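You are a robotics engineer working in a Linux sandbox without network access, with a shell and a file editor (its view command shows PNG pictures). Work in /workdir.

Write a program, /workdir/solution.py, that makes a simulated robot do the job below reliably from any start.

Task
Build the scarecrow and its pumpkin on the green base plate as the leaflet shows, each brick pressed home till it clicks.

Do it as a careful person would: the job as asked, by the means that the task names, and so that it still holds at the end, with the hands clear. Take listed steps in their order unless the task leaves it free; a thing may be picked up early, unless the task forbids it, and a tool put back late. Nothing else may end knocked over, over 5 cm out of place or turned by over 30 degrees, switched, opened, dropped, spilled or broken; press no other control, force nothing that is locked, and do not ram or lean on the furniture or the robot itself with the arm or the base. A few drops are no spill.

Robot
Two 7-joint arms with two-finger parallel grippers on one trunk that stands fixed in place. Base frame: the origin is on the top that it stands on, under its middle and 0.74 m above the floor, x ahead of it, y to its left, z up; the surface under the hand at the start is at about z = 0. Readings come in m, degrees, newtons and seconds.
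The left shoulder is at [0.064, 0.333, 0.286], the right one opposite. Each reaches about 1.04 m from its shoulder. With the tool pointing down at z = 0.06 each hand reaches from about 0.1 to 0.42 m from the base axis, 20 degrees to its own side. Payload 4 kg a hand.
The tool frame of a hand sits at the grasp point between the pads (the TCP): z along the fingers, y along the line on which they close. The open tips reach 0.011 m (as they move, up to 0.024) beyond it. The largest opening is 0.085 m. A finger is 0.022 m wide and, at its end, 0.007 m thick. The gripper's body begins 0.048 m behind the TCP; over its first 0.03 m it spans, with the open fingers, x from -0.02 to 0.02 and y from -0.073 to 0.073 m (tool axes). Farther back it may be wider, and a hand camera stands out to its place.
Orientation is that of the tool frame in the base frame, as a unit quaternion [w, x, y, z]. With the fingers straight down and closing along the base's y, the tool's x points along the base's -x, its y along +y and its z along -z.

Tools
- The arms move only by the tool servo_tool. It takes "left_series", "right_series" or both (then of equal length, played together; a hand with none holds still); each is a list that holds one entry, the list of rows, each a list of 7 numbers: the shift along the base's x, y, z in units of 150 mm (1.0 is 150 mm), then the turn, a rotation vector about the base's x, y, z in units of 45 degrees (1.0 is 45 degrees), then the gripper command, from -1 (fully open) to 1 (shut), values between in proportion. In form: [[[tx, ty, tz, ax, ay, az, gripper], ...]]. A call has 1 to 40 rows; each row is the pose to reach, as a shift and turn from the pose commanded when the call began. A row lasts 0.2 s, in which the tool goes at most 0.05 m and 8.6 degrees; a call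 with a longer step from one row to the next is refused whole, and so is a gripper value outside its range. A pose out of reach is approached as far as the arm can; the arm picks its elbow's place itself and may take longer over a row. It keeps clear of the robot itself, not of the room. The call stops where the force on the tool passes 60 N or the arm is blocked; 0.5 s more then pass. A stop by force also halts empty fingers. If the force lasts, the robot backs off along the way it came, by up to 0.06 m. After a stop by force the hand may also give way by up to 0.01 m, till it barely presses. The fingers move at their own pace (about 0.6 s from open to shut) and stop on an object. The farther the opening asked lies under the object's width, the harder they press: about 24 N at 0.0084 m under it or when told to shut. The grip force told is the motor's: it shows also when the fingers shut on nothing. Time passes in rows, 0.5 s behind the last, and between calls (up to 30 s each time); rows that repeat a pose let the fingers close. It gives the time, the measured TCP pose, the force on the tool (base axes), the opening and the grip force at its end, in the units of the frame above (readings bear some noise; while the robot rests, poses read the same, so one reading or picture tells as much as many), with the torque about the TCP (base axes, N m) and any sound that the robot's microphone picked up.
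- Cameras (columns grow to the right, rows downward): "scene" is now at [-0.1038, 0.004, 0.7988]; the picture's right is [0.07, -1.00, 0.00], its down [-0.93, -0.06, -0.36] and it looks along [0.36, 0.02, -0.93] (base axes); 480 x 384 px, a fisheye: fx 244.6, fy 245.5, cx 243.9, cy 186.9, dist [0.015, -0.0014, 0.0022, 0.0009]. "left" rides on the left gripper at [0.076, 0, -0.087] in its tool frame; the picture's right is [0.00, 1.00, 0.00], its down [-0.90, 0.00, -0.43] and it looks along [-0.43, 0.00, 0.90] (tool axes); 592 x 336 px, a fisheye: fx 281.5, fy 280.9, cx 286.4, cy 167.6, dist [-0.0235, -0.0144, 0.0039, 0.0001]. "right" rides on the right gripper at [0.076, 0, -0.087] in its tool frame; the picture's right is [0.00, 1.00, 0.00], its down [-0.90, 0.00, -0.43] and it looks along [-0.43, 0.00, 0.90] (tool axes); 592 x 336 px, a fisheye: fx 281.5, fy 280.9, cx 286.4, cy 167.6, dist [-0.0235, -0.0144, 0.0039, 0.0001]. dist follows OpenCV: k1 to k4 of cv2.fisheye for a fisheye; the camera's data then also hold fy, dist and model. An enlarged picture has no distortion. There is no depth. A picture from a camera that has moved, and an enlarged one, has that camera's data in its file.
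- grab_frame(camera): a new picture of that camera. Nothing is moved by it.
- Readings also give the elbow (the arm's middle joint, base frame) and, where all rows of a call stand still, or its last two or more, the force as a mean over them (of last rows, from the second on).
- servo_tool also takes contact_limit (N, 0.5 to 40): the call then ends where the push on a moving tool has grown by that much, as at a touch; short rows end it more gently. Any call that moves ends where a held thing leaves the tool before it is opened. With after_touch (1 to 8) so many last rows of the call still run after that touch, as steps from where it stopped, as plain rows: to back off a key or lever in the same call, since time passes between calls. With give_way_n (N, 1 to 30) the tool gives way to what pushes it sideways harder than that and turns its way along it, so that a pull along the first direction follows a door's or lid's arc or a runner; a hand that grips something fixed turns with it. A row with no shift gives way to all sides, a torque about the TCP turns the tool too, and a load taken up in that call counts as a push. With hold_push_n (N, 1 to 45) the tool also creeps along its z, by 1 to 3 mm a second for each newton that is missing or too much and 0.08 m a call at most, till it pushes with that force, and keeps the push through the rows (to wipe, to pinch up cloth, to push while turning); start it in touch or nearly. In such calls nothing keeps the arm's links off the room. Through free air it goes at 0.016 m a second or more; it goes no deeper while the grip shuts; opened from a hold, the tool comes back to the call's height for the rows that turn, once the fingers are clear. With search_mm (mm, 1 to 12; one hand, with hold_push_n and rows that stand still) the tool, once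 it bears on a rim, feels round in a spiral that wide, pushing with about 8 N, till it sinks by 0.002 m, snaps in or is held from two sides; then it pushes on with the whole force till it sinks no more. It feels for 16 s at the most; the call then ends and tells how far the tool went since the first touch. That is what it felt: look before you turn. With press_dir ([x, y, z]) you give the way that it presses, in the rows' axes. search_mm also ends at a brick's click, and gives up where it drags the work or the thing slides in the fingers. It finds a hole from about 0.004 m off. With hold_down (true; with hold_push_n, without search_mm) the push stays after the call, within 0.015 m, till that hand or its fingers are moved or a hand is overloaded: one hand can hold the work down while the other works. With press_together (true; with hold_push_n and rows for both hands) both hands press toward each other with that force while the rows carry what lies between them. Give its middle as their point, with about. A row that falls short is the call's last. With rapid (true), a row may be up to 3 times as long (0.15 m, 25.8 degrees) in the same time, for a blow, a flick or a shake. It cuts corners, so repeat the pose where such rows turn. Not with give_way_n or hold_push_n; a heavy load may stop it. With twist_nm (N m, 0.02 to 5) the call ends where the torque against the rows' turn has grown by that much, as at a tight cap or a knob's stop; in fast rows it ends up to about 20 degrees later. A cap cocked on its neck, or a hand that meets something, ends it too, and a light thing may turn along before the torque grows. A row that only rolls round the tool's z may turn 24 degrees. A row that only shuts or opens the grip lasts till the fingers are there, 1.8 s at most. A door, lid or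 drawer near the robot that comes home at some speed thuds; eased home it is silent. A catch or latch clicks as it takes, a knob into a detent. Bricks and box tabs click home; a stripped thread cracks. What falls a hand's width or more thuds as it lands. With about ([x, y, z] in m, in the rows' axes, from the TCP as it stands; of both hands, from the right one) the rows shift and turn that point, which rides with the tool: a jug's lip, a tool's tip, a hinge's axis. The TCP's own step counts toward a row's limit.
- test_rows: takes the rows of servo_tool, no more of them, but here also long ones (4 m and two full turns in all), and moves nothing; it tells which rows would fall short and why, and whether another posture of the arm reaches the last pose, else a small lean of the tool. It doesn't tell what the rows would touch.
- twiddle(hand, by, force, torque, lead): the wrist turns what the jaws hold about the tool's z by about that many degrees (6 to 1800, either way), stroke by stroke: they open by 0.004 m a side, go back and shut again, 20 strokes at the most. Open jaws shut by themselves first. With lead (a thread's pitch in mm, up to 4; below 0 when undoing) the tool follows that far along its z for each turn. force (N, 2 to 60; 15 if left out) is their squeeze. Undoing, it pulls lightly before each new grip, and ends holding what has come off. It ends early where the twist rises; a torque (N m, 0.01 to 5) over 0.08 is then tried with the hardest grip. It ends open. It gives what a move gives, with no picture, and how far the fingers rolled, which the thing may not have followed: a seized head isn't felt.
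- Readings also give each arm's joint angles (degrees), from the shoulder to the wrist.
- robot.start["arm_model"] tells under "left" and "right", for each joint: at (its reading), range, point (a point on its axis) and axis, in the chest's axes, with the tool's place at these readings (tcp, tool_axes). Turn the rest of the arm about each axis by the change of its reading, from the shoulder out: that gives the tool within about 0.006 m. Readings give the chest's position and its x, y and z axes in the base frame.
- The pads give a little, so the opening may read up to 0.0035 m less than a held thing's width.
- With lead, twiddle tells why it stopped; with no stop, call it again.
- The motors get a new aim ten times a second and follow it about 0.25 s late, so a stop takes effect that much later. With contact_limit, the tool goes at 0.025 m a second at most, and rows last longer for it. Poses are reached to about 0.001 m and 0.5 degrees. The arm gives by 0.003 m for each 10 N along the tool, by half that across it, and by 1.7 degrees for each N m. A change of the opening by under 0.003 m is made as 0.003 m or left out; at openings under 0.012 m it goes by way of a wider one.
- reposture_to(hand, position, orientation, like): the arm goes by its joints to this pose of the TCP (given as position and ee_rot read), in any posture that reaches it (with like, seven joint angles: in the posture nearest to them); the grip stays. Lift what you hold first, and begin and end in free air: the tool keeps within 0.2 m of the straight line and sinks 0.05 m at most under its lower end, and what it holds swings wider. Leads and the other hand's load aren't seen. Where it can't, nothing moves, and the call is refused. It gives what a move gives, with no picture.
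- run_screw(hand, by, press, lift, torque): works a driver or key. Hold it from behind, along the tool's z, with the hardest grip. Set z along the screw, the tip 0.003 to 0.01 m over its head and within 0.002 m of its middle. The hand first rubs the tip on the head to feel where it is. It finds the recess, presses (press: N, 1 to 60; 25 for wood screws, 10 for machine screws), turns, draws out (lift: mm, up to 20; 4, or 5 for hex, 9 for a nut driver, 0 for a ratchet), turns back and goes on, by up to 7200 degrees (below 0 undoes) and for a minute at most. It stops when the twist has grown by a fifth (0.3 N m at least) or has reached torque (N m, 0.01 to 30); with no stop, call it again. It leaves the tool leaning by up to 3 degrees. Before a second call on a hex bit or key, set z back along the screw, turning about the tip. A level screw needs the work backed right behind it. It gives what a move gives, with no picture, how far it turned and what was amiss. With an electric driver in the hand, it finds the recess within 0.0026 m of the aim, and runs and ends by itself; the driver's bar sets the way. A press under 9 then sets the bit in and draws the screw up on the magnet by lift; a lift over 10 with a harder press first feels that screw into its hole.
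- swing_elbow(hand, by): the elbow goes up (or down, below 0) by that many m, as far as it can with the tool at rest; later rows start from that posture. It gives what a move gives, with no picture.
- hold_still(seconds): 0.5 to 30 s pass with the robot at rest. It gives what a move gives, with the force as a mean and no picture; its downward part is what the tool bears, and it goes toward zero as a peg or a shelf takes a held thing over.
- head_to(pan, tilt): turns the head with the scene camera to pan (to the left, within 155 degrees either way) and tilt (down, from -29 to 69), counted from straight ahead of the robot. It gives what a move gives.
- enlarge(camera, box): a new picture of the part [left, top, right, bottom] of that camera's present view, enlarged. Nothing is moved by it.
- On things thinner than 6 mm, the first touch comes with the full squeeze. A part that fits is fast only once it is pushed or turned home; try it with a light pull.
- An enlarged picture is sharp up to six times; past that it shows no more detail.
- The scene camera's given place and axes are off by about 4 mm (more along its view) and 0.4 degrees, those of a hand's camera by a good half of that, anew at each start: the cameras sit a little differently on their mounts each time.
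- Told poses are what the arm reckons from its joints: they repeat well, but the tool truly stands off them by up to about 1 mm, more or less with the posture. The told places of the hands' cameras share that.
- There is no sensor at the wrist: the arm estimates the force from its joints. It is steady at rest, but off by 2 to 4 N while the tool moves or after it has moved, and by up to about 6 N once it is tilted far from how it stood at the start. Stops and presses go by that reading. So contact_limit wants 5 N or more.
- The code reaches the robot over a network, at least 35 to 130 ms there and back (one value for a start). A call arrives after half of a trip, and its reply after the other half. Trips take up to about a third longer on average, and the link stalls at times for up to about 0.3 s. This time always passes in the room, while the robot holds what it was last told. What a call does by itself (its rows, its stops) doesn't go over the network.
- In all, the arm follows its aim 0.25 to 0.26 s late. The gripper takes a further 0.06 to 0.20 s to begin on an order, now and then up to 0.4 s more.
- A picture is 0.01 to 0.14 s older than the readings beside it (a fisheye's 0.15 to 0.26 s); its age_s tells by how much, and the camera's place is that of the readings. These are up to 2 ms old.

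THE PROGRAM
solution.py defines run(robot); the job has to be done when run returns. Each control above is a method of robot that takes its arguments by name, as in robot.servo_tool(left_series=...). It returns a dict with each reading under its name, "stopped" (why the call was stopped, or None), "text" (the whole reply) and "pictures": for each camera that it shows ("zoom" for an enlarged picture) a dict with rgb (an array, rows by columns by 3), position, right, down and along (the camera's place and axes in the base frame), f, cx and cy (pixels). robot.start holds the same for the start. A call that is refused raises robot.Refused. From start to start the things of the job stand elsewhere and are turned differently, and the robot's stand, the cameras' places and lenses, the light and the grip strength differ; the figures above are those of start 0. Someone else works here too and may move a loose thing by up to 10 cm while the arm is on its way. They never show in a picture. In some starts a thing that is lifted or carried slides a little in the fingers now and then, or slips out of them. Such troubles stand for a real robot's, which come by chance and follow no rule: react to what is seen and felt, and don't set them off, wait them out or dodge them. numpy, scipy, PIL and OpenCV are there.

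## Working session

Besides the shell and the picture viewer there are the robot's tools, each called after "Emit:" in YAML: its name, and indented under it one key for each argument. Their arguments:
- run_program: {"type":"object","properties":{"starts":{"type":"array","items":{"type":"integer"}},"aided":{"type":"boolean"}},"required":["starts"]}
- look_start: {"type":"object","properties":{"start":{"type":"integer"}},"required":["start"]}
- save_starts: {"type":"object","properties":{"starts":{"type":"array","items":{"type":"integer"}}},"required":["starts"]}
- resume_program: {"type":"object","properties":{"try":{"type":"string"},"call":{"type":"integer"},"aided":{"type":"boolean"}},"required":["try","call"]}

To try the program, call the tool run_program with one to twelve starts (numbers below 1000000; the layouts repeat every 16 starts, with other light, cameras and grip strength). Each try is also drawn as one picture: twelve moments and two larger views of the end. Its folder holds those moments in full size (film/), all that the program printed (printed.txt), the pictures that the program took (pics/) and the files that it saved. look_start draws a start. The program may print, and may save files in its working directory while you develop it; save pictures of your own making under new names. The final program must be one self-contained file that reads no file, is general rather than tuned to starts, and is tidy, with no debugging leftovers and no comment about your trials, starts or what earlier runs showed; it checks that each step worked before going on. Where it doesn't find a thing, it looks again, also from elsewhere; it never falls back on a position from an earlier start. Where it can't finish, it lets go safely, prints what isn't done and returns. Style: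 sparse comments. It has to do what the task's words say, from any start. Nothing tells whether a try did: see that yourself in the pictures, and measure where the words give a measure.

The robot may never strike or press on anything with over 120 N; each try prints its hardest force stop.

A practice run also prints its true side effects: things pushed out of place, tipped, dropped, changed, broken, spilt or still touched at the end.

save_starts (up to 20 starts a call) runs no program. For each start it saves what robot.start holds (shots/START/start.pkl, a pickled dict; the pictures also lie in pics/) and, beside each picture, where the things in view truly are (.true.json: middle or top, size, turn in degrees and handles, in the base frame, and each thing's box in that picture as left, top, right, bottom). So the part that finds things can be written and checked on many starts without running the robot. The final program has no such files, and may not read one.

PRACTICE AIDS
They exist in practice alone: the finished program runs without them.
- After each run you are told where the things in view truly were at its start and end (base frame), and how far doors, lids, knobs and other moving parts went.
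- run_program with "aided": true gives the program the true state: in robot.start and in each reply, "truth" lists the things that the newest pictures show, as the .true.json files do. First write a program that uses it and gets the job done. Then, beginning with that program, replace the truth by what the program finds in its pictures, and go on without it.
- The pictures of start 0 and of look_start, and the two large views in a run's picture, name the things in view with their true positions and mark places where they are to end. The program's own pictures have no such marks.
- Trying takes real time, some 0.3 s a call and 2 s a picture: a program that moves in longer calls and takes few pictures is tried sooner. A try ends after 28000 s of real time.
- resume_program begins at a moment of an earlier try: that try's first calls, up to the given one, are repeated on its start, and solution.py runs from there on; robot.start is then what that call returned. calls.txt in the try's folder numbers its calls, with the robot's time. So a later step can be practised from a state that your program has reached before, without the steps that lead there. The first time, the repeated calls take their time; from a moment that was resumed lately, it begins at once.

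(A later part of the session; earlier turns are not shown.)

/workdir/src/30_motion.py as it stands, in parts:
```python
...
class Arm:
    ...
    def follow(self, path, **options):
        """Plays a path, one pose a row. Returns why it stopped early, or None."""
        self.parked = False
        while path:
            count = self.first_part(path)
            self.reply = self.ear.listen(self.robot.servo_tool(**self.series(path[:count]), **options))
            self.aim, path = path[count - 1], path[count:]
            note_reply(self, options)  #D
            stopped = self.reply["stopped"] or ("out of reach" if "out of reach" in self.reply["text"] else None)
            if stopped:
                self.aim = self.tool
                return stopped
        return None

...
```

Emit:
run_program:
  starts: [3008,3009,3010,3011,3012,3013,3014,3015,3016,3017,3018,3019]

```text
start 3008: the program ran to its end; ended at 729 s after 449 calls; force stops 0; side effects: none; picture: runs/061_start3008/film.png
truly, at the start (base frame, m): green base plate middle [0.351, -0.178, 0.014], turned -174.0 degrees; brown two-by-three brick middle [0.233, -0.381, 0.021], turned 104.0 degrees; brown two-by-three brick middle [0.226, -0.291, 0.021], turned -56.0 degrees; blue two-by-two brick middle [0.396, 0.022, 0.021], turned -100.0 degrees; blue two-by-two brick middle [0.384, 0.23, 0.012], turned -83.0 degrees; blue two-by-six brick middle [0.445, 0.142, 0.019], turned -166.0 degrees; red two-by-four brick middle [0.383, -0.345, 0.021], turned -71.0 degrees; red two-by-eight brick middle [0.31, 0.052, 0.021], turned 90.0 degrees; yellow two-by-two brick middle [0.391, -0.082, 0.021], turned -18.0 degrees; yellow two-by-two brick middle [0.055, 0.152, 0.012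], turned -172.0 degrees; orange round brick middle [0.168, 0.063, 0.012], turned -134.0 degrees; black two-by-four building plate middle [0.328, -0.451, 0.014], turned -5.0 degrees; black two-by-two brick middle [0.233, -0.484, 0.012], turned 165.0 degrees; orange round brick middle [0.104, 0.071, 0.012], turned 96.0 degrees; scarecrow leaflet middle [0.583, -0.144, 0.133], turned -100.0 degrees; orange t-shirt middle [0.317, -0.642, 0.033], its own corners (two of the hem, then the upper outer ends) [[0.262, -0.673, 0.006], [0.273, -0.607, 0.006], [0.298, -0.558, 0.008], [0.344, -0.666, 0.005]], the middle of its top edge [0.317, -0.58, 0.031], 21% lying open
truly, at the end (base frame, m): green base plate middle [0.35, -0.178, 0.014], turned -174.0 degrees; brown two-by-three brick middle [0.319, -0.19, 0.027], turned 96.0 degrees; brown two-by-three brick middle [0.382, -0.183, 0.027], turned -84.0 degrees; blue two-by-two brick middle [0.32, -0.198, 0.046], turned -84.0 degrees; blue two-by-two brick middle [0.383, -0.19, 0.046], turned -84.0 degrees; blue two-by-six brick middle [0.351, -0.194, 0.066], turned -174.0 degrees; red two-by-four brick middle [0.351, -0.194, 0.085], turned 6.0 degrees; red two-by-eight brick middle [0.351, -0.193, 0.104], turned 6.0 degrees; yellow two-by-two brick middle [0.304, -0.199, 0.123], turned 7.0 degrees; yellow two-by-two brick middle [0.399, -0.188, 0.123], turned -174.0 degrees; orange round brick middle [0.346, -0.146, 0.027], turned 6.0 degrees; black two-by-four building plate middle [0.351, -0.193, 0.136], turned 6.0 degrees; black two-by-two brick middle [0.351, -0.193, 0.149], turned -174.0 degrees

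start 3009: the program ran to its end; ended at 663 s after 435 calls; force stops 0; side effects: none; picture: runs/061_start3009/film.png
truly, at the start (base frame, m): green base plate middle [0.324, -0.221, 0.014], turned -78.0 degrees; brown two-by-three brick middle [0.188, -0.555, 0.012], turned 9.0 degrees; brown two-by-three brick middle [0.254, -0.419, 0.021], turned 176.0 degrees; blue two-by-two brick middle [0.444, 0.049, 0.016], turned -2.0 degrees; blue two-by-two brick middle [0.377, 0.049, 0.021], turned 159.0 degrees; blue two-by-six brick middle [0.436, -0.057, 0.02], turned 43.0 degrees; red two-by-four brick middle [0.311, -0.38, 0.021], turned 87.0 degrees; red two-by-eight brick middle [0.31, -0.048, 0.021], turned 90.0 degrees; yellow two-by-two brick middle [0.466, -0.249, 0.012], turned 46.0 degrees; yellow two-by-two brick middle [0.126, -0.037, 0.012], turned -168.0 degrees; orange round brick middle [0.25, 0.005, 0.021], turned 90.0 degrees; black two-by-four building plate middle [0.364, -0.397, 0.014], turned 79.0 degrees; black two-by-two brick middle [0.187, -0.39, 0.012], turned 135.0 degrees; orange round brick middle [0.186, 0.114, 0.012], turned -149.0 degrees; orange t-shirt middle [0.317, -0.742, 0.033], its own corners (two of the hem, then the upper outer ends) [[0.262, -0.773, 0.006], [0.273, -0.707, 0.006], [0.298, -0.658, 0.008], [0.345, -0.766, 0.005]], the middle of its top edge [0.317, -0.68, 0.031], 21% lying open; small laundry bin middle [0.305, -0.735, 0.038], turned -90.0 degrees
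truly, at the end (base frame, m): green base plate middle [0.323, -0.22, 0.014], turned -79.0 degrees; brown two-by-three brick middle [0.309, -0.191, 0.027], turned 11.0 degrees; brown two-by-three brick middle [0.321, -0.253, 0.027], turned -169.0 degrees; blue two-by-two brick middle [0.313, -0.255, 0.046], turned 11.0 degrees; blue two-by-two brick middle [0.301, -0.192, 0.046], turned -169.0 degrees; blue two-by-six brick middle [0.307, -0.223, 0.066], turned 101.0 degrees; red two-by-four brick middle [0.307, -0.223, 0.085], turned 101.0 degrees; red two-by-eight brick middle [0.307, -0.223, 0.104], turned 101.0 degrees; yellow two-by-two brick middle [0.316, -0.271, 0.123], turned 11.0 degrees; yellow two-by-two brick middle [0.298, -0.176, 0.123], turned -169.0 degrees; orange round brick middle [0.307, -0.223, 0.123], turned 101.0 degrees; black two-by-four building plate middle [0.307, -0.223, 0.136], turned 101.0 degrees; black two-by-two brick middle [0.307, -0.223, 0.149], turned 101.0 degrees; orange round brick middle [0.354, -0.214, 0.027], turned -79.0 degrees

start 3010: the program ran to its end; ended at 790 s after 482 calls; force stops 0; side effects: none; picture: runs/061_start3010/film.png
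truly, at the start (base frame, m): green base plate middle [0.323, -0.24, 0.014], turned 93.0 degrees; brown two-by-three brick middle [0.136, -0.468, 0.012], turned -3.0 degrees; brown two-by-three brick middle [0.186, -0.387, 0.012], turned -79.0 degrees; blue two-by-two brick middle [0.453, 0.035, 0.016], turned 152.0 degrees; blue two-by-two brick middle [0.374, 0.122, 0.016], turned 51.0 degrees; blue two-by-six brick middle [0.401, -0.059, 0.021], turned -129.0 degrees; red two-by-four brick middle [0.437, -0.429, 0.019], turned 178.0 degrees; red two-by-eight brick middle [0.31, -0.048, 0.021], turned 90.0 degrees; yellow two-by-two brick middle [0.344, -0.341, 0.021], turned 13.0 degrees; yellow two-by-two brick middle [0.167, -0.079, 0.012], turned -130.0 degrees; orange round brick middle [0.238, -0.075, 0.021], turned -132.0 degrees; black two-by-four building plate middle [0.331, -0.542, 0.014], turned 111.0 degrees; black two-by-two brick middle [0.246, -0.579, 0.016], turned -77.0 degrees; orange round brick middle [0.131, 0.031, 0.012], turned 46.0 degrees; scarecrow leaflet middle [0.588, -0.165, 0.133], turned -88.0 degrees; orange t-shirt middle [0.317, -0.742, 0.033], its own corners (two of the hem, then the upper outer ends) [[0.262, -0.773, 0.006], [0.273, -0.707, 0.006], [0.298, -0.658, 0.008], [0.344, -0.766, 0.005]], the middle of its top edge [0.317, -0.68, 0.031], 21% lying open
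truly, at the end (base frame, m): green base plate middle [0.321, -0.24, 0.014], turned 92.0 degrees; brown two-by-three brick middle [0.312, -0.209, 0.027], turned 2.0 degrees; brown two-by-three brick middle [0.315, -0.272, 0.027], turned 2.0 degrees; blue two-by-two brick middle [0.304, -0.209, 0.046], turned 92.0 degrees; blue two-by-two brick middle [0.307, -0.273, 0.046], turned 92.0 degrees; blue two-by-six brick middle [0.305, -0.241, 0.066], turned -88.0 degrees; red two-by-four brick middle [0.305, -0.241, 0.085], turned 92.0 degrees; red two-by-eight brick middle [0.305, -0.241, 0.104], turned 92.0 degrees; yellow two-by-two brick middle [0.303, -0.193, 0.123], turned 2.0 degrees; yellow two-by-two brick middle [0.307, -0.289, 0.123], turned -178.0 degrees; orange round brick middle [0.305, -0.241, 0.123], turned -178.0 degrees; black two-by-four building plate middle [0.305, -0.241, 0.136], turned 92.0 degrees; black two-by-two brick middle [0.305, -0.241, 0.149], turned -88.0 degrees; orange round brick middle [0.353, -0.239, 0.027], turned 93.0 degrees

start 3011: the program ran to its end; ended at 801 s after 480 calls; force stops 0; side effects: none; picture: runs/061_start3011/film.png
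truly, at the start (base frame, m): green base plate middle [0.324, 0.092, 0.014], turned -26.0 degrees; brown two-by-three brick middle [0.203, -0.165, 0.017], turned 2.0 degrees; brown two-by-three brick middle [0.094, -0.017, 0.012], turned 57.0 degrees; blue two-by-two brick middle [0.361, 0.338, 0.021], turned -95.0 degrees; blue two-by-two brick middle [0.443, 0.476, 0.017], turned 2.0 degrees; blue two-by-six brick middle [0.28, 0.519, 0.018], turned 132.0 degrees; red two-by-four brick middle [0.441, -0.048, 0.018], turned -62.0 degrees; red two-by-eight brick middle [0.31, 0.352, 0.021], turned 90.0 degrees; yellow two-by-two brick middle [0.441, 0.072, 0.018], turned -114.0 degrees; yellow two-by-two brick middle [0.257, 0.357, 0.021], turned -49.0 degrees; orange round brick middle [0.189, 0.53, 0.012], turned 28.0 degrees; black two-by-four building plate middle [0.339, -0.07, 0.014], turned -102.0 degrees; black two-by-two brick middle [0.168, 0.015, 0.012], turned 42.0 degrees; orange round brick middle [0.155, 0.386, 0.012], turned 88.0 degrees; brick play board middle [0.325, 0.17, 0.005], turned -90.0 degrees; scarecrow leaflet middle [0.592, 0.196, 0.133], turned -89.0 degrees
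truly, at the end (base frame, m): green base plate middle [0.323, 0.093, 0.014], turned -26.0 degrees; brown two-by-three brick middle [0.348, 0.072, 0.027], turned 64.0 degrees; brown two-by-three brick middle [0.291, 0.1, 0.027], turned 64.0 degrees; blue two-by-two brick middle [0.345, 0.065, 0.046], turned -116.0 degrees; blue two-by-two brick middle [0.287, 0.092, 0.046], turned 64.0 degrees; blue two-by-six brick middle [0.316, 0.079, 0.066], turned 154.0 degrees; red two-by-four brick middle [0.316, 0.079, 0.085], turned -26.0 degrees; red two-by-eight brick middle [0.316, 0.079, 0.104], turned 154.0 degrees; yellow two-by-two brick middle [0.359, 0.058, 0.123], turned -116.0 degrees; yellow two-by-two brick middle [0.273, 0.099, 0.123], turned -26.0 degrees; orange round brick middle [0.337, 0.122, 0.027], turned 64.0 degrees; black two-by-four building plate middle [0.316, 0.079, 0.136], turned -26.0 degrees; black two-by-two brick middle [0.316, 0.079, 0.149], turned 64.0 degrees; orange round brick middle [0.316, 0.079, 0.123], turned 64.0 degrees

start 3012: the program ran to its end; ended at 703 s after 429 calls; force stops 0; side effects: none; picture: runs/061_start3012/film.png
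truly, at the start (base frame, m): green base plate middle [0.359, -0.19, 0.014], turned 11.0 degrees; brown two-by-three brick middle [0.256, -0.543, 0.021], turned -94.0 degrees; brown two-by-three brick middle [0.043, -0.445, 0.012], turned 169.0 degrees; blue two-by-two brick middle [0.444, -0.065, 0.017], turned 131.0 degrees; blue two-by-two brick middle [0.348, 0.125, 0.012], turned -117.0 degrees; blue two-by-six brick middle [0.439, 0.021, 0.019], turned -130.0 degrees; red two-by-four brick middle [0.359, -0.457, 0.021], turned -168.0 degrees; red two-by-eight brick middle [0.31, -0.048, 0.021], turned 90.0 degrees; yellow two-by-two brick middle [0.397, -0.289, 0.021], turned -82.0 degrees; yellow two-by-two brick middle [0.206, 0.022, 0.017], turned 89.0 degrees; orange round brick middle [0.227, 0.105, 0.016], turned 117.0 degrees; black two-by-four building plate middle [0.308, -0.542, 0.014], turned 89.0 degrees; black two-by-two brick middle [0.187, -0.403, 0.012], turned -50.0 degrees; orange round brick middle [0.154, -0.079, 0.012], turned 175.0 degrees; scarecrow leaflet middle [0.612, -0.138, 0.133], turned -94.0 degrees; orange t-shirt middle [0.317, -0.742, 0.033], its own corners (two of the hem, then the upper outer ends) [[0.262, -0.773, 0.006], [0.273, -0.707, 0.006], [0.298, -0.658, 0.008], [0.344, -0.766, 0.005]], the middle of its top edge [0.317, -0.68, 0.031], 21% lying open
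truly, at the end (base frame, m): green base plate middle [0.359, -0.191, 0.014], turned 12.0 degrees; brown two-by-three brick middle [0.391, -0.192, 0.027], turned -78.0 degrees; brown two-by-three brick middle [0.329, -0.205, 0.027], turned -78.0 degrees; blue two-by-two brick middle [0.393, -0.2, 0.046], turned 102.0 degrees; blue two-by-two brick middle [0.331, -0.213, 0.046], turned -78.0 degrees; blue two-by-six brick middle [0.362, -0.207, 0.066], turned -168.0 degrees; red two-by-four brick middle [0.362, -0.207, 0.085], turned -168.0 degrees; red two-by-eight brick middle [0.362, -0.207, 0.104], turned 12.0 degrees; yellow two-by-two brick middle [0.409, -0.197, 0.123], turned -78.0 degrees; yellow two-by-two brick middle [0.315, -0.217, 0.123], turned 102.0 degrees; orange round brick middle [0.362, -0.207, 0.123], turned 102.0 degrees; black two-by-four building plate middle [0.362, -0.207, 0.136], turned 12.0 degrees; black two-by-two brick middle [0.362, -0.207, 0.149], turned -78.0 degrees; orange round brick middle [0.352, -0.16, 0.027], turned -168.0 degrees

start 3013: the program ran to its end; ended at 789 s after 486 calls; force stops 0; side effects: none; picture: runs/061_start3013/film.png
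truly, at the start (base frame, m): green base plate middle [0.333, -0.207, 0.014], turned 120.0 degrees; brown two-by-three brick middle [0.211, -0.529, 0.019], turned -164.0 degrees; brown two-by-three brick middle [0.087, -0.426, 0.012], turned -38.0 degrees; blue two-by-two brick middle [0.44, 0.001, 0.018], turned -37.0 degrees; blue two-by-two brick middle [0.292, 0.083, 0.021], turned -85.0 degrees; blue two-by-six brick middle [0.385, 0.106, 0.019], turned -14.0 degrees; red two-by-four brick middle [0.311, -0.38, 0.021], turned 87.0 degrees; red two-by-eight brick middle [0.31, -0.048, 0.021], turned 90.0 degrees; yellow two-by-two brick middle [0.465, -0.286, 0.012], turned -16.0 degrees; yellow two-by-two brick middle [0.218, 0.129, 0.012], turned -94.0 degrees; orange round brick middle [0.231, 0.077, 0.021], turned -14.0 degrees; black two-by-four building plate middle [0.365, -0.465, 0.014], turned -78.0 degrees; black two-by-two brick middle [0.214, -0.444, 0.019], turned 59.0 degrees; orange round brick middle [0.133, -0.037, 0.012], turned -43.0 degrees; brick play board middle [0.325, -0.23, 0.005], turned -90.0 degrees; orange t-shirt middle [0.317, -0.742, 0.033], its own corners (two of the hem, then the upper outer ends) [[0.262, -0.773, 0.006], [0.273, -0.707, 0.006], [0.298, -0.658, 0.008], [0.345, -0.766, 0.005]], the middle of its top edge [0.317, -0.68, 0.031], 21% lying open
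truly, at the end (base frame, m): green base plate middle [0.333, -0.207, 0.014], turned 122.0 degrees; brown two-by-three brick middle [0.323, -0.176, 0.027], turned -148.0 degrees; brown two-by-three brick middle [0.357, -0.23, 0.027], turned 32.0 degrees; blue two-by-two brick middle [0.364, -0.226, 0.046], turned -58.0 degrees; blue two-by-two brick middle [0.33, -0.171, 0.046], turned -58.0 degrees; blue two-by-six brick middle [0.347, -0.199, 0.066], turned -58.0 degrees; red two-by-four brick middle [0.347, -0.199, 0.085], turned 122.0 degrees; red two-by-eight brick middle [0.347, -0.199, 0.104], turned 122.0 degrees; yellow two-by-two brick middle [0.372, -0.239, 0.123], turned -58.0 degrees; yellow two-by-two brick middle [0.321, -0.158, 0.123], turned -58.0 degrees; orange round brick middle [0.306, -0.224, 0.027], turned -58.0 degrees; black two-by-four building plate middle [0.347, -0.199, 0.136], turned -58.0 degrees; black two-by-two brick middle [0.347, -0.199, 0.149], turned 32.0 degrees; orange round brick middle [0.347, -0.199, 0.123], turned -58.0 degrees
No click was heard from the hat, though the brick is felt to be quite down.

start 3014: the program ran to its end; ended at 895 s after 552 calls; force stops 0; side effects: none; picture: runs/061_start3014/film.png
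truly, at the start (base frame, m): green base plate middle [0.302, -0.267, 0.014], turned -25.0 degrees; brown two-by-three brick middle [0.137, -0.464, 0.012], turned -155.0 degrees; brown two-by-three brick middle [0.213, -0.397, 0.019], turned 163.0 degrees; blue two-by-two brick middle [0.458, 0.016, 0.012], turned -106.0 degrees; blue two-by-two brick middle [0.315, 0.128, 0.012], turned 167.0 degrees; blue two-by-six brick middle [0.433, -0.087, 0.02], turned -140.0 degrees; red two-by-four brick middle [0.375, -0.401, 0.021], turned 101.0 degrees; red two-by-eight brick middle [0.31, -0.048, 0.021], turned 90.0 degrees; yellow two-by-two brick middle [0.437, -0.163, 0.019], turned 15.0 degrees; yellow two-by-two brick middle [0.253, 0.062, 0.021], turned 48.0 degrees; orange round brick middle [0.081, -0.069, 0.012], turned -104.0 degrees; black two-by-four building plate middle [0.327, -0.553, 0.014], turned -57.0 degrees; black two-by-two brick middle [0.246, -0.573, 0.017], turned 155.0 degrees; orange round brick middle [0.105, 0.001, 0.012], turned 153.0 degrees; scarecrow leaflet middle [0.598, -0.208, 0.133], turned -92.0 degrees; orange t-shirt middle [0.317, -0.742, 0.033], its own corners (two of the hem, then the upper outer ends) [[0.262, -0.773, 0.006], [0.273, -0.707, 0.006], [0.298, -0.658, 0.008], [0.345, -0.766, 0.005]], the middle of its top edge [0.317, -0.68, 0.031], 21% lying open
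truly, at the end (base frame, m): green base plate middle [0.302, -0.266, 0.014], turned -24.0 degrees; brown two-by-three brick middle [0.27, -0.26, 0.027], turned -114.0 degrees; brown two-by-three brick middle [0.328, -0.286, 0.027], turned -114.0 degrees; blue two-by-two brick middle [0.325, -0.294, 0.046], turned -114.0 degrees; blue two-by-two brick middle [0.266, -0.267, 0.046], turned 156.0 degrees; blue two-by-six brick middle [0.296, -0.28, 0.066], turned 156.0 degrees; red two-by-four brick middle [0.296, -0.28, 0.085], turned 156.0 degrees; red two-by-eight brick middle [0.295, -0.28, 0.104], turned 156.0 degrees; yellow two-by-two brick middle [0.252, -0.261, 0.123], turned -114.0 degrees; yellow two-by-two brick middle [0.339, -0.3, 0.123], turned 66.0 degrees; black two-by-four building plate middle [0.295, -0.28, 0.136], turned -24.0 degrees; black two-by-two brick middle [0.295, -0.28, 0.149], turned 156.0 degrees; orange round brick middle [0.315, -0.237, 0.027], turned -115.0 degrees

start 3015: the program ran to its end; ended at 819 s after 511 calls; force stops 0; side effects: none; picture: runs/061_start3015/film.png
truly, at the start (base frame, m): green base plate middle [0.354, -0.147, 0.014], turned 83.0 degrees; brown two-by-three brick middle [0.116, -0.443, 0.012], turned 102.0 degrees; brown two-by-three brick middle [0.156, -0.294, 0.012], turned -163.0 degrees; blue two-by-two brick middle [0.374, 0.011, 0.021], turned 64.0 degrees; blue two-by-two brick middle [0.46, 0.04, 0.012], turned -2.0 degrees; blue two-by-six brick middle [0.383, 0.226, 0.018], turned 87.0 degrees; red two-by-four brick middle [0.313, -0.331, 0.021], turned -94.0 degrees; red two-by-eight brick middle [0.31, 0.052, 0.021], turned 90.0 degrees; yellow two-by-two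 brick middle [0.448, -0.07, 0.017], turned -140.0 degrees; yellow two-by-two brick middle [0.092, 0.167, 0.012], turned 131.0 degrees; orange round brick middle [0.126, 0.031, 0.012], turned -13.0 degrees; black two-by-four building plate middle [0.391, -0.375, 0.014], turned -91.0 degrees; black two-by-two brick middle [0.26, -0.311, 0.021], turned -159.0 degrees; orange round brick middle [0.206, 0.052, 0.016], turned -86.0 degrees; scarecrow leaflet middle [0.603, -0.088, 0.133], turned -92.0 degrees; orange t-shirt middle [0.317, -0.642, 0.033], its own corners (two of the hem, then the upper outer ends) [[0.262, -0.673, 0.006], [0.273, -0.607, 0.006], [0.298, -0.558, 0.008], [0.344, -0.666, 0.005]], the middle of its top edge [0.317, -0.58, 0.031], 21% lying open
truly, at the end (base frame, m): green base plate middle [0.353, -0.148, 0.014], turned 83.0 degrees; brown two-by-three brick middle [0.349, -0.115, 0.027], turned 173.0 degrees; brown two-by-three brick middle [0.341, -0.179, 0.027], turned 173.0 degrees; blue two-by-two brick middle [0.341, -0.114, 0.046], turned 83.0 degrees; blue two-by-two brick middle [0.333, -0.178, 0.046], turned -7.0 degrees; blue two-by-six brick middle [0.337, -0.146, 0.066], turned 83.0 degrees; red two-by-four brick middle [0.337, -0.146, 0.085], turned -97.0 degrees; red two-by-eight brick middle [0.337, -0.146, 0.104], turned 83.0 degrees; yellow two-by-two brick middle [0.343, -0.098, 0.123], turned -97.0 degrees; yellow two-by-two brick middle [0.332, -0.194, 0.123], turned 173.0 degrees; orange round brick middle [0.385, -0.151, 0.027], turned -6.0 degrees; black two-by-four building plate middle [0.337, -0.146, 0.136], turned -97.0 degrees; black two-by-two brick middle [0.337, -0.146, 0.149], turned 173.0 degrees; orange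 round brick middle [0.337, -0.146, 0.123], turned -97.0 degrees

start 3016: the program ran to its end; ended at 743 s after 480 calls; force stops 0; side effects: none; picture: runs/061_start3016/film.png
truly, at the start (base frame, m): green base plate middle [0.402, -0.08, 0.014], turned -2.0 degrees; brown two-by-three brick middle [0.728, -0.146, 0.017], turned -93.0 degrees; brown two-by-three brick middle [0.579, -0.21, 0.012], turned -16.0 degrees; blue two-by-two brick middle [0.225, 0.076, 0.021], turned 172.0 degrees; blue two-by-two brick middle [0.079, 0.103, 0.016], turned 135.0 degrees; blue two-by-six brick middle [0.13, 0.032, 0.021], turned 178.0 degrees; red two-by-four brick middle [0.684, 0.025, 0.021], turned -1.0 degrees; red two-by-eight brick middle [0.215, -0.038, 0.021], turned -179.0 degrees; yellow two-by-two brick middle [0.381, 0.059, 0.021], turned -72.0 degrees; yellow two-by-two brick middle [0.149, -0.281, 0.012], turned 71.0 degrees; orange round brick middle [0.073, -0.094, 0.021], turned -147.0 degrees; black two-by-four building plate middle [0.558, -0.062, 0.014], turned 169.0 degrees; black two-by-two brick middle [0.547, -0.124, 0.021], turned 178.0 degrees; orange round brick middle [0.181, -0.16, 0.012], turned -30.0 degrees; scarecrow leaflet middle [0.367, 0.232, 0.133], turned 2.0 degrees; brick play board middle [0.397, -0.023, 0.005], turned 0.0 degrees
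truly, at the end (base frame, m): green base plate middle [0.402, -0.083, 0.014], turned -2.0 degrees; brown two-by-three brick middle [0.37, -0.09, 0.027], turned -92.0 degrees; brown two-by-three brick middle [0.434, -0.092, 0.027], turned -92.0 degrees; blue two-by-two brick middle [0.434, -0.1, 0.046], turned 178.0 degrees; blue two-by-two brick middle [0.37, -0.098, 0.046], turned 179.0 degrees; blue two-by-six brick middle [0.402, -0.099, 0.066], turned 178.0 degrees; red two-by-four brick middle [0.402, -0.098, 0.085], turned -2.0 degrees; red two-by-eight brick middle [0.402, -0.098, 0.104], turned 178.0 degrees; yellow two-by-two brick middle [0.449, -0.099, 0.123], turned -92.0 degrees; yellow two-by-two brick middle [0.353, -0.097, 0.123], turned 89.0 degrees; orange round brick middle [0.401, -0.098, 0.123], turned -91.0 degrees; black two-by-four building plate middle [0.401, -0.098, 0.136], turned 179.0 degrees; black two-by-two brick middle [0.401, -0.098, 0.149], turned 178.0 degrees; orange round brick middle [0.403, -0.051, 0.027], turned -2.0 degrees

start 3017: the program ran to its end; ended at 1017 s after 647 calls; force stops 0; side effects: none; picture: runs/061_start3017/film.png
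truly, at the start (base frame, m): green base plate middle [0.348, -0.233, 0.014], turned -153.0 degrees; brown two-by-three brick middle [0.188, -0.426, 0.012], turned -109.0 degrees; brown two-by-three brick middle [0.091, -0.477, 0.012], turned 172.0 degrees; blue two-by-two brick middle [0.456, -0.055, 0.012], turned -166.0 degrees; blue two-by-two brick middle [0.369, -0.054, 0.021], turned 131.0 degrees; blue two-by-six brick middle [0.405, 0.113, 0.018], turned -28.0 degrees; red two-by-four brick middle [0.386, -0.537, 0.021], turned -119.0 degrees; red two-by-eight brick middle [0.31, -0.048, 0.021], turned 90.0 degrees; yellow two-by-two brick middle [0.379, -0.362, 0.021], turned 92.0 degrees; yellow two-by-two brick middle [0.102, -0.049, 0.012], turned -72.0 degrees; orange round brick middle [0.188, 0.111, 0.012], turned 164.0 degrees; black two-by-four building plate middle [0.291, -0.506, 0.014], turned -156.0 degrees; black two-by-two brick middle [0.207, -0.559, 0.012], turned -69.0 degrees; orange round brick middle [0.189, 0.033, 0.012], turned 86.0 degrees; orange t-shirt middle [0.317, -0.742, 0.033], its own corners (two of the hem, then the upper outer ends) [[0.262, -0.773, 0.006], [0.273, -0.707, 0.006], [0.298, -0.658, 0.008], [0.344, -0.766, 0.005]], the middle of its top edge [0.317, -0.68, 0.031], 21% lying open; small laundry bin middle [0.305, -0.735, 0.038], turned -90.0 degrees
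truly, at the end (base frame, m): green base plate middle [0.348, -0.235, 0.014], turned -152.0 degrees; brown two-by-three brick middle [0.38, -0.228, 0.027], turned -62.0 degrees; brown two-by-three brick middle [0.324, -0.257, 0.027], turned -62.0 degrees; blue two-by-two brick middle [0.327, -0.265, 0.046], turned -152.0 degrees; blue two-by-two brick middle [0.384, -0.235, 0.046], turned 118.0 degrees; blue two-by-six brick middle [0.356, -0.25, 0.066], turned 28.0 degrees; red two-by-four brick middle [0.356, -0.25, 0.085], turned -152.0 degrees; red two-by-eight brick middle [0.356, -0.25, 0.104], turned 28.0 degrees; yellow two-by-two brick middle [0.398, -0.227, 0.123], turned 118.0 degrees; yellow two-by-two brick middle [0.313, -0.272, 0.123], turned -62.0 degrees; orange round brick middle [0.333, -0.207, 0.027], turned 28.0 degrees; black two-by-four building plate middle [0.356, -0.25, 0.136], turned -152.0 degrees; black two-by-two brick middle [0.356, -0.25, 0.149], turned -62.0 degrees; orange round brick middle [0.356, -0.25, 0.123], turned 118.0 degrees
No click was heard from the arms, though the brick is felt to be quite down.

start 3018: the program ran to its end; ended at 768 s after 485 calls; force stops 0; side effects: none; picture: runs/061_start3018/film.png
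truly, at the start (base frame, m): green base plate middle [0.283, -0.216, 0.014], turned 108.0 degrees; brown two-by-three brick middle [0.185, -0.564, 0.012], turned -2.0 degrees; brown two-by-three brick middle [0.074, -0.446, 0.012], turned 41.0 degrees; blue two-by-two brick middle [0.46, 0.067, 0.012], turned -30.0 degrees; blue two-by-two brick middle [0.338, 0.118, 0.017], turned -130.0 degrees; blue two-by-six brick middle [0.389, -0.002, 0.021], turned -100.0 degrees; red two-by-four brick middle [0.409, -0.45, 0.021], turned -41.0 degrees; red two-by-eight brick middle [0.31, -0.048, 0.021], turned 90.0 degrees; yellow two-by-two brick middle [0.406, -0.251, 0.021], turned -136.0 degrees; yellow two-by-two brick middle [0.256, 0.111, 0.017], turned -169.0 degrees; orange round brick middle [0.196, 0.101, 0.012], turned -105.0 degrees; black two-by-four building plate middle [0.397, -0.375, 0.014], turned -153.0 degrees; black two-by-two brick middle [0.186, -0.387, 0.012], turned -33.0 degrees; orange round brick middle [0.138, -0.02, 0.012], turned -110.0 degrees; orange t-shirt middle [0.317, -0.742, 0.033], its own corners (two of the hem, then the upper outer ends) [[0.262, -0.773, 0.006], [0.273, -0.707, 0.006], [0.298, -0.658, 0.008], [0.344, -0.766, 0.005]], the middle of its top edge [0.317, -0.68, 0.031], 21% lying open; small laundry bin middle [0.305, -0.735, 0.038], turned -90.0 degrees
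truly, at the end (base frame, m): green base plate middle [0.281, -0.215, 0.014], turned 109.0 degrees; brown two-by-three brick middle [0.284, -0.248, 0.027], turned -161.0 degrees; brown two-by-three brick middle [0.263, -0.188, 0.027], turned -161.0 degrees; blue two-by-two brick middle [0.277, -0.251, 0.046], turned -71.0 degrees; blue two-by-two brick middle [0.256, -0.19, 0.046], turned -71.0 degrees; blue two-by-six brick middle [0.266, -0.221, 0.066], turned -71.0 degrees; red two-by-four brick middle [0.266, -0.221, 0.085], turned -71.0 degrees; red two-by-eight brick middle [0.266, -0.221, 0.104], turned 109.0 degrees; yellow two-by-two brick middle [0.282, -0.266, 0.123], turned -161.0 degrees; yellow two-by-two brick middle [0.251, -0.175, 0.123], turned -161.0 degrees; orange round brick middle [0.312, -0.205, 0.027], turned -71.0 degrees; black two-by-four building plate middle [0.266, -0.221, 0.136], turned -71.0 degrees; black two-by-two brick middle [0.266, -0.221, 0.149], turned -71.0 degrees; orange round brick middle [0.266, -0.221, 0.123], turned -161.0 degrees

start 3019: the program ran to its end; ended at 856 s after 539 calls; force stops 0; side effects: none; picture: runs/061_start3019/film.png
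truly, at the start (base frame, m): green base plate middle [0.314, -0.255, 0.014], turned -48.0 degrees; brown two-by-three brick middle [0.114, -0.406, 0.012], turned 177.0 degrees; brown two-by-three brick middle [0.262, -0.448, 0.021], turned 180.0 degrees; blue two-by-two brick middle [0.31, 0.073, 0.021], turned -32.0 degrees; blue two-by-two brick middle [0.411, 0.13, 0.012], turned 3.0 degrees; blue two-by-six brick middle [0.411, 0.027, 0.021], turned -107.0 degrees; red two-by-four brick middle [0.412, -0.439, 0.021], turned 115.0 degrees; red two-by-eight brick middle [0.31, -0.048, 0.021], turned 90.0 degrees; yellow two-by-two brick middle [0.46, -0.245, 0.012], turned -123.0 degrees; yellow two-by-two brick middle [0.165, 0.036, 0.012], turned -86.0 degrees; orange round brick middle [0.226, -0.032, 0.021], turned 24.0 degrees; black two-by-four building plate middle [0.314, -0.529, 0.014], turned -62.0 degrees; black two-by-two brick middle [0.186, -0.571, 0.012], turned 136.0 degrees; orange round brick middle [0.109, -0.048, 0.012], turned 144.0 degrees; scarecrow leaflet middle [0.611, -0.199, 0.133], turned -91.0 degrees; brick play board middle [0.325, -0.23, 0.005], turned -90.0 degrees
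truly, at the end (base frame, m): green base plate middle [0.312, -0.256, 0.014], turned -47.0 degrees; brown two-by-three brick middle [0.285, -0.238, 0.027], turned -137.0 degrees; brown two-by-three brick middle [0.328, -0.285, 0.027], turned -137.0 degrees; blue two-by-two brick middle [0.322, -0.291, 0.046], turned -47.0 degrees; blue two-by-two brick middle [0.279, -0.244, 0.046], turned 43.0 degrees; blue two-by-six brick middle [0.3, -0.267, 0.066], turned -47.0 degrees; red two-by-four brick middle [0.3, -0.267, 0.085], turned 133.0 degrees; red two-by-eight brick middle [0.301, -0.267, 0.104], turned 133.0 degrees; yellow two-by-two brick middle [0.333, -0.302, 0.123], turned -138.0 degrees; yellow two-by-two brick middle [0.268, -0.232, 0.123], turned -47.0 degrees; orange round brick middle [0.3, -0.267, 0.123], turned 42.0 degrees; black two-by-four building plate middle [0.3, -0.267, 0.136], turned -48.0 degrees; black two-by-two brick middle [0.3, -0.267, 0.149], turned 133.0 degrees; orange round brick middle [0.336, -0.235, 0.027], turned -137.0 degrees
```

```bash
cd /workdir; cat dev/debug.py | head -70; grep -il 'no click' runs/*/printed.txt; grep -n '#D$' src/30_motion.py src/70_job.py src/80_run.py | cut -c1-150
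```

```text
import time as _time
_S={'n':0,'t':0,'t0':_time.time()}
import pickle as _pickle
def _bare(r):
    r=dict(r); r['pictures']={k:{a:b for a,b in p.items() if a!='rgb'} for k,p in (r.get('pictures') or {}).items()}; return r
def _log(x,mode='ab'):
    with open('calls.pkl',mode) as f: _pickle.dump(x,f)
class spy:
    def __init__(s,r): _S['spied']=1; s._r=r; _log(('start',None,_bare(r.start)),'wb')
    def __getattr__(s,k):
        v=getattr(s._r,k)
        if k in('start','Refused'): return v
        def f(**kw):
            _S['n']+=1
            try: r=v(**kw)
            except Exception as e:
                _log((k,None,str(e))); raise
            _S['t']=r.get('time',_S['t']); _log((k,kw if k!='test_rows' else None,_bare(r))); return r
        return f
def _f(x):
    if isinstance(x,(float,np.floating)): return '%.2f'%x
    if isinstance(x,np.ndarray): return '['+' '.join(('%.2f' if abs(v)<10 else '%.0f')%v for v in x.ravel())+']'
    return str(x)
def note(*a):
    line=' '.join(['#%d %.0fs'%(_S['n'],_S['t']),*map(_f,a)])
    if 'spied' in _S:
        with open('log.txt','a') as f: f.write(line+'\n')
        if a[0]=='!!': print(line[:110])
    elif a[0]!='facing': print(line)
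def note_reply(arm,options):
    extra=[l[:150] for l in arm.reply['text'].split('\n') if l.strip() and 'joints allow' not in l and not l.startswith(('stops so far','time','left_','right_','chest','head'))]
    if [e for e in extra if e!='heard: click']: note('    >','F',np.array(arm.reading('wrist_force')),'z',arm.tool[2,3]*1e3,'w',arm.width*1e3,extra)
def note_plan(p): note('plan',p.arm.name,p.brick.kind.name,p.brick.middle*1e3,'->',p.goal.step.name if p.goal.step else p.goal.frame[:3,3]*1e3,'cost',p.cost,'tilt',180-lean(p.tool),'w',round(p.grasp.opening*1e3))
def note_stock(w):
    note('plate',w.plate[:3,3]*1e3,heading(w.plate))
    note(len(w.loose),'; '.join('%s %d,%d %.0f %.2f'%(b.kind.name.replace(' brick',''),*b.middle[:2]*1e3,lean(b.frame),b.merit) for b in w.loose))
def _d(a,b):
    m=inverse(b)@a; return np.r_[m[:3,3]*1e3,np.degrees(rotation_vector(m))]
def note_held(load,view,fit,n):
    _S['held']='slid %s n%d sup %s'%(_f(np.round(np.array(gap(inverse(view.tool)@fit.frame,load.held))*[1e3,1],1)),n,_f(np.array([fit.outline,fit.detail])))
    if not load.goal.step: note('  held',_S['held'])
def note_sight(w,load,seat,view,st):
    b=shift(z=-load.kind.height)
    d=difference(view.tool@load.held@b,st.frame@seat@b); R=view.tool[:3,:3]; x=unit(R[:,0]*[1,1,0]); M=np.array([x,np.cross(Z,x),Z])
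    note('  sight miss',np.round(np.r_[M@d[:3]*1e3,np.degrees(M@d[3:])],1),_S['held'],'plate',np.round(np.array(gap(st.frame,w.plate))*[1e3,1],1),np.array([st.outline,st.detail]))
def note_curve(c,clicks):
    if len(c)<2: return
    p0=c[0][0]; note('  press',' '.join('%.1f:%.0f'%((p0-p)[2]*1e3,f[2]) for p,f in c),'| side',c[-1][1][:2],'moved',(c[-1][0]-p0)[:2]*1e3,'CLICK'*clicks)
def note_run(*a): pass
runs/027_start43/printed.txt
runs/049_start2002/printed.txt
runs/061_start3013/printed.txt
runs/061_start3017/printed.txt
src/30_motion.py:234:            note_reply(self, options)  #D
src/30_motion.py:273:            note("  again", miss[:3] * 1e3)  #D
src/30_motion.py:277:        start, before = self.tool[:3, 3], self.ear.home  #D
src/30_motion.py:280:        curve = []  #D
src/30_motion.py:283:            curve.append((point, force))  #D
src/30_motion.py:289:        note_curve(curve + [(self.tool[:3, 3], self.force - self.idle_force)] * (self.ear.home >= count), self.ear.home - before)
src/30_motion.py:293:        before = self.ear.home  #D
src/30_motion.py:295:        if before < count or self.ear.home != before: note("  dwell", self.ear.home - before)  #D
src/70_job.py:44:        note_held(self, view, best, len(fits))  #D
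src/70_job.py:71:            note("  seen", (brick.middle - point) * 1e3, "z", brick.solid.corners()[:, 2].min() * 1e3, "lean", lean(brick.frame), "me
src/70_job.py:75:            note_plan(plan)  #D
src/70_job.py:121:            note_sight(world, load, seat, view, structure)  #D
src/70_job.py:156:            note("  dab", difference(arm.tool, seated)[:3] * 1e3, arm.force[2])  #D
src/70_job.py:204:        note("  felt", height * 1e3)  #D
src/80_run.py:10:        note_plan(plan)  #D
src/80_run.py:71:            note("  there?", step.name, likeness(view.colours(points), view.white, step.kind.colour) if len(points) else None)  #D
src/80_run.py:132:                note("!!", trouble if isinstance(trouble, (Trouble, self.robot.Refused)) else "BUG " + repr(trouble))  #D
src/80_run.py:133:                if not isinstance(trouble, (Trouble, self.robot.Refused)): note(__import__("traceback").format_exc())  #D
src/80_run.py:170:    robot = spy(robot)  #D
```

```bash
cd /workdir; ls runs/061_start3013; awk 'NR>=375 && NR<=440' runs/061_start3013/calls.txt | paste -sd' ' | sed 's/servo_tool/S/g; s/enlarge/E/g; s/test_rows/T/g; s/ s / /g' | fold -w 200; awk 'NR>=255 && NR<=420' runs/061_start3017/calls.txt | paste -sd' ' | sed 's/servo_tool/S/g; s/enlarge/E/g; s/test_rows/T/g; s/ s / /g' | fold -w 200
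```

```text
calls.txt
film
film.png
pics
printed.txt
solution.py
375 600.1 E 376 601.5 S 377 603.5 S 378 604.5 S 379 605.6 S 380 606.6 S 381 607.7 S 382 608.7 S 383 609.6 S 384 609.7 E 385 611.1 S 386 612.7 S 387 614.2 S 388 615.4 S 389 615.6 T 390 618.0 S 391 619.
5 S 392 620.6 S 393 621.6 S 394 622.6 S 395 623.7 S 396 624.8 S 397 625.8 S 398 626.9 S 399 627.9 S 400 629.0 S 401 630.0 S 402 631.1 S 403 632.7 S 404 634.6 S 405 634.8 T 406 637.0 S 407 642.0 repost
ure_to 408 642.1 T 409 644.4 S 410 644.6 E 411 646.4 S 412 646.6 T 413 648.2 S 414 649.6 S 415 650.7 S 416 651.7 S 417 652.8 S 418 653.8 S 419 654.9 S 420 655.9 S 421 656.9 S 422 658.0 S 423 659.1 S 4
24 660.1 S 425 661.1 S 426 662.2 S 427 663.2 S 428 664.3 S 429 665.4 S 430 667.0 S 431 669.2 S 432 669.4 T 433 671.1 S 434 671.2 E 435 675.4 T 436 677.4 S 437 685.5 reposture_to 438 702.1 reposture_to
 439 702.3 T 440 704.3 S
255 421.1 S 256 422.0 S 257 423.0 S 258 423.9 S 259 425.5 S 260 425.5 E 261 426.7 S 262 428.1 S 263 429.4 S 264 430.6 S 265 430.6 T 266 432.2 S 267 433.6 S 268 434.5 S 269 435.5 S 270 436.4 S 271 437.
4 S 272 438.3 S 273 439.3 S 274 440.2 S 275 441.2 S 276 442.2 S 277 443.1 S 278 444.1 S 279 445.0 S 280 446.6 S 281 448.6 S 282 449.3 S 283 449.4 T 284 450.9 S 285 452.3 S 286 453.2 S 287 454.2 S 288 
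455.1 S 289 456.1 S 290 457.1 S 291 458.0 S 292 459.0 S 293 459.9 S 294 460.9 S 295 461.8 S 296 462.8 S 297 463.8 S 298 465.3 S 299 467.3 S 300 468.0 S 301 468.1 T 302 469.6 S 303 471.0 S 304 471.9 S 
305 472.9 S 306 473.9 S 307 474.8 S 308 475.8 S 309 476.7 S 310 477.7 S 311 478.7 S 312 479.6 S 313 480.6 S 314 481.5 S 315 482.5 S 316 484.0 S 317 486.0 S 318 486.1 T 319 488.4 S 320 500.9 reposture_
to 321 501.0 T 322 503.4 S 323 503.4 E 324 505.2 S 325 505.2 T 326 507.0 S 327 508.4 S 328 509.3 S 329 510.3 S 330 511.2 S 331 512.2 S 332 513.1 S 333 514.1 S 334 515.1 S 335 516.0 S 336 517.0 S 337 5
17.9 S 338 518.9 S 339 519.9 S 340 520.8 S 341 521.8 S 342 523.3 S 343 525.3 S 344 526.0 S 345 526.1 T 346 527.6 S 347 529.0 S 348 530.0 S 349 530.9 S 350 531.9 S 351 532.8 S 352 533.8 S 353 534.8 S 3
54 535.7 S 355 536.7 S 356 537.6 S 357 538.6 S 358 539.5 S 359 540.5 S 360 541.5 S 361 542.4 S 362 544.0 S 363 545.9 S 364 546.7 S 365 546.7 T 366 548.3 S 367 549.6 S 368 550.6 S 369 551.5 S 370 552.5
 S 371 553.5 S 372 554.4 S 373 555.4 S 374 556.3 S 375 557.3 S 376 558.3 S 377 559.2 S 378 560.2 S 379 561.1 S 380 562.1 S 381 563.0 S 382 564.6 S 383 566.6 S 384 566.6 T 385 568.2 S 386 568.2 E 387 5
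69.4 T 388 571.6 S 389 579.9 reposture_to 390 580.0 T 391 582.5 S 392 582.6 E 393 583.0 T 394 584.2 S 395 585.9 S 396 587.4 S 397 588.5 S 398 588.6 T 399 591.2 S 400 591.2 E 401 593.0 S 402 593.1 E 40
3 594.3 S 404 596.2 S 405 597.2 S 406 598.1 S 407 599.1 S 408 600.7 S 409 600.7 E 410 601.9 S 411 603.9 S 412 604.8 S 413 605.8 S 414 606.8 S 415 608.3 S 416 608.4 E 417 609.5 S 418 611.5 S 419 612.5 
S 420 613.4 S
```

```bash
cd /workdir; cat > solution.py <<'EOF'
def run(robot):
    s = robot.start
    print("heard:", s.get("heard"), [(s[h + "_position"], s[h + "_wrist_force"], s[h + "_width"]) for h in ("left", "right")])
EOF
grep -n -i -B25 -A12 'dwell\|felt' runs/027_start43/log.txt | grep -n -E 'felt|dwell|press|sight|heard|pop' | cut -c1-220 | sed -n 1,60p | grep -B12 -A8 felt | head -60
```

```text
(no output)
```

Emit:
resume_program:
  try: "061_start3013"
  call: 382

```text
start 3013: the program ran to its end; ended at 611 s after 0 calls; force stops 0; side effects: scarecrow is still touched; picture: runs/062_start3013/film.png
truly, at the start (base frame, m): green base plate middle [0.333, -0.207, 0.014], turned 120.0 degrees; brown two-by-three brick middle [0.211, -0.529, 0.019], turned -164.0 degrees; brown two-by-three brick middle [0.087, -0.426, 0.012], turned -38.0 degrees; blue two-by-two brick middle [0.44, 0.001, 0.018], turned -37.0 degrees; blue two-by-two brick middle [0.292, 0.083, 0.021], turned -85.0 degrees; blue two-by-six brick middle [0.385, 0.106, 0.019], turned -14.0 degrees; red two-by-four brick middle [0.311, -0.38, 0.021], turned 87.0 degrees; red two-by-eight brick middle [0.31, -0.048, 0.021], turned 90.0 degrees; yellow two-by-two brick middle [0.465, -0.286, 0.012], turned -16.0 degrees; yellow two-by-two brick middle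 [0.218, 0.129, 0.012], turned -94.0 degrees; orange round brick middle [0.231, 0.077, 0.021], turned -14.0 degrees; black two-by-four building plate middle [0.365, -0.465, 0.014], turned -78.0 degrees; black two-by-two brick middle [0.214, -0.444, 0.019], turned 59.0 degrees; orange round brick middle [0.133, -0.037, 0.012], turned -43.0 degrees; brick play board middle [0.325, -0.23, 0.005], turned -90.0 degrees; orange t-shirt middle [0.317, -0.742, 0.033], its own corners (two of the hem, then the upper outer ends) [[0.262, -0.773, 0.006], [0.273, -0.707, 0.006], [0.298, -0.658, 0.008], [0.345, -0.766, 0.005]], the middle of its top edge [0.317, -0.68, 0.031], 21% lying open
truly, at the end (base frame, m): green base plate middle [0.332, -0.206, 0.014], turned 121.0 degrees; brown two-by-three brick middle [0.322, -0.175, 0.027], turned -149.0 degrees; brown two-by-three brick middle [0.355, -0.23, 0.027], turned 31.0 degrees; blue two-by-two brick middle [0.362, -0.226, 0.046], turned -59.0 degrees; blue two-by-two brick middle [0.329, -0.171, 0.046], turned -59.0 degrees; blue two-by-six brick middle [0.346, -0.198, 0.066], turned -59.0 degrees; red two-by-four brick middle [0.346, -0.198, 0.085], turned 121.0 degrees; red two-by-eight brick middle [0.346, -0.198, 0.104], turned 121.0 degrees; yellow two-by-two brick middle [0.371, -0.241, 0.128], turned -59.0 degrees; yellow two-by-two brick middle [0.326, -0.157, 0.127], turned -54.0 degrees; orange round brick middle [0.231, 0.077, 0.021], turned -15.0 degrees; black two-by-four building plate middle [0.347, -0.199, 0.14], turned -59.0 degrees; black two-by-two brick middle [0.346, -0.198, 0.157], turned 32.0 degrees; orange round brick middle [0.346, -0.198, 0.123], turned -59.0 degrees; brick play board middle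 [0.325, -0.23, 0.005], turned -90.0 degrees; scarecrow leaflet middle [0.619, -0.188, 0.133], turned -92.0 degrees
heard: None [([-0.2935, 0.6838, 0.35], [-0.3, -0.7, -1.0], 0.0851), ([0.3511, -0.206, 0.1744], [1.9, 0.0, 37.6], 0.0315)]
```

Emit:
resume_program:
  try: "061_start3017"
  call: 259

```text
start 3017: the program ran to its end; ended at 426 s after 0 calls; force stops 0; side effects: scarecrow is still touched; picture: runs/063_start3017/film.png
truly, at the start (base frame, m): green base plate middle [0.348, -0.233, 0.014], turned -153.0 degrees; brown two-by-three brick middle [0.188, -0.426, 0.012], turned -109.0 degrees; brown two-by-three brick middle [0.091, -0.477, 0.012], turned 172.0 degrees; blue two-by-two brick middle [0.456, -0.055, 0.012], turned -166.0 degrees; blue two-by-two brick middle [0.369, -0.054, 0.021], turned 131.0 degrees; blue two-by-six brick middle [0.405, 0.113, 0.018], turned -28.0 degrees; red two-by-four brick middle [0.386, -0.537, 0.021], turned -119.0 degrees; red two-by-eight brick middle [0.31, -0.048, 0.021], turned 90.0 degrees; yellow two-by-two brick middle [0.379, -0.362, 0.021], turned 92.0 degrees; yellow two-by-two brick middle [0.102, -0.049, 0.012], turned -72.0 degrees; orange round brick middle [0.188, 0.111, 0.012], turned 164.0 degrees; black two-by-four building plate middle [0.291, -0.506, 0.014], turned -156.0 degrees; black two-by-two brick middle [0.207, -0.559, 0.012], turned -69.0 degrees; orange round brick middle [0.189, 0.033, 0.012], turned 86.0 degrees; orange t-shirt middle [0.317, -0.742, 0.033], its own corners (two of the hem, then the upper outer ends) [[0.262, -0.773, 0.006], [0.273, -0.707, 0.006], [0.298, -0.658, 0.008], [0.344, -0.766, 0.005]], the middle of its top edge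 [0.317, -0.68, 0.031], 21% lying open; small laundry bin middle [0.305, -0.735, 0.038], turned -90.0 degrees
truly, at the end (base frame, m): green base plate middle [0.348, -0.234, 0.014], turned -152.0 degrees; brown two-by-three brick middle [0.38, -0.226, 0.027], turned -62.0 degrees; brown two-by-three brick middle [0.323, -0.256, 0.027], turned -62.0 degrees; blue two-by-two brick middle [0.327, -0.263, 0.046], turned -152.0 degrees; blue two-by-two brick middle [0.383, -0.233, 0.046], turned 118.0 degrees; blue two-by-six brick middle [0.355, -0.248, 0.066], turned 28.0 degrees; red two-by-four brick middle [0.355, -0.248, 0.085], turned -152.0 degrees; red two-by-eight brick middle [0.355, -0.248, 0.104], turned 28.0 degrees; yellow two-by-two brick middle [0.379, -0.362, 0.021], turned 92.0 degrees; yellow two-by-two brick middle [0.102, -0.049, 0.012], turned -72.0 degrees; orange round brick middle [0.188, 0.111, 0.012], turned 164.0 degrees; black two-by-four building plate middle [0.291, -0.506, 0.014], turned -156.0 degrees; black two-by-two brick middle [0.207, -0.559, 0.012], turned -69.0 degrees; orange round brick middle [0.189, 0.033, 0.012], turned 86.0 degrees; brick play board middle [0.325, -0.23, 0.005], turned -90.0 degrees; scarecrow leaflet middle [0.545, -0.308, 0.133], turned -90.0 degrees
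heard: None [([-0.2931, 0.6837, 0.3499], [0.1, -0.6, 1.6], 0.0), ([0.3532, -0.2493, 0.1225], [1.4, 1.4, 20.0], 0.0316)]
```

```bash
cd /workdir; cp dev/final_2.py solution.py; ls runs/027_start43; grep -n -i -B30 -A3 'no click' runs/027_start43/printed.txt | cut -c1-230; cat dev/heard.py
```

```text
calls.pkl
calls.txt
film
film.png
log.txt
pics
printed.txt
solution.py
1-#116 237s !! the left arm stopped: stopped in row 3 (left hand): the held thing left the tool; the commanded p
2:The left hand sits flush, but no click was heard.
3-#531 832s !! the right arm stopped: stopped in row 1 (right hand): the held thing left the tool; the commanded
4-#761 1132s !! the black 2x2 brick is not where it was
import sys; sys.path.insert(0,'/workdir/dev')
from common import *
for run in sys.argv[1:]:
    R=Replay(run); out=[]; net=0
    for n,(k,kw,r) in enumerate(R.log):
        if isinstance(r,dict) and r.get('heard'):
            out.append('%d%s:%s'%(n,'' if k=='servo_tool' else '('+k+')',r['heard'].replace('click','c'))); net+=r['heard'].count('click')-r['heard'].count('pop')
    print(run,'net',net,*out)
```

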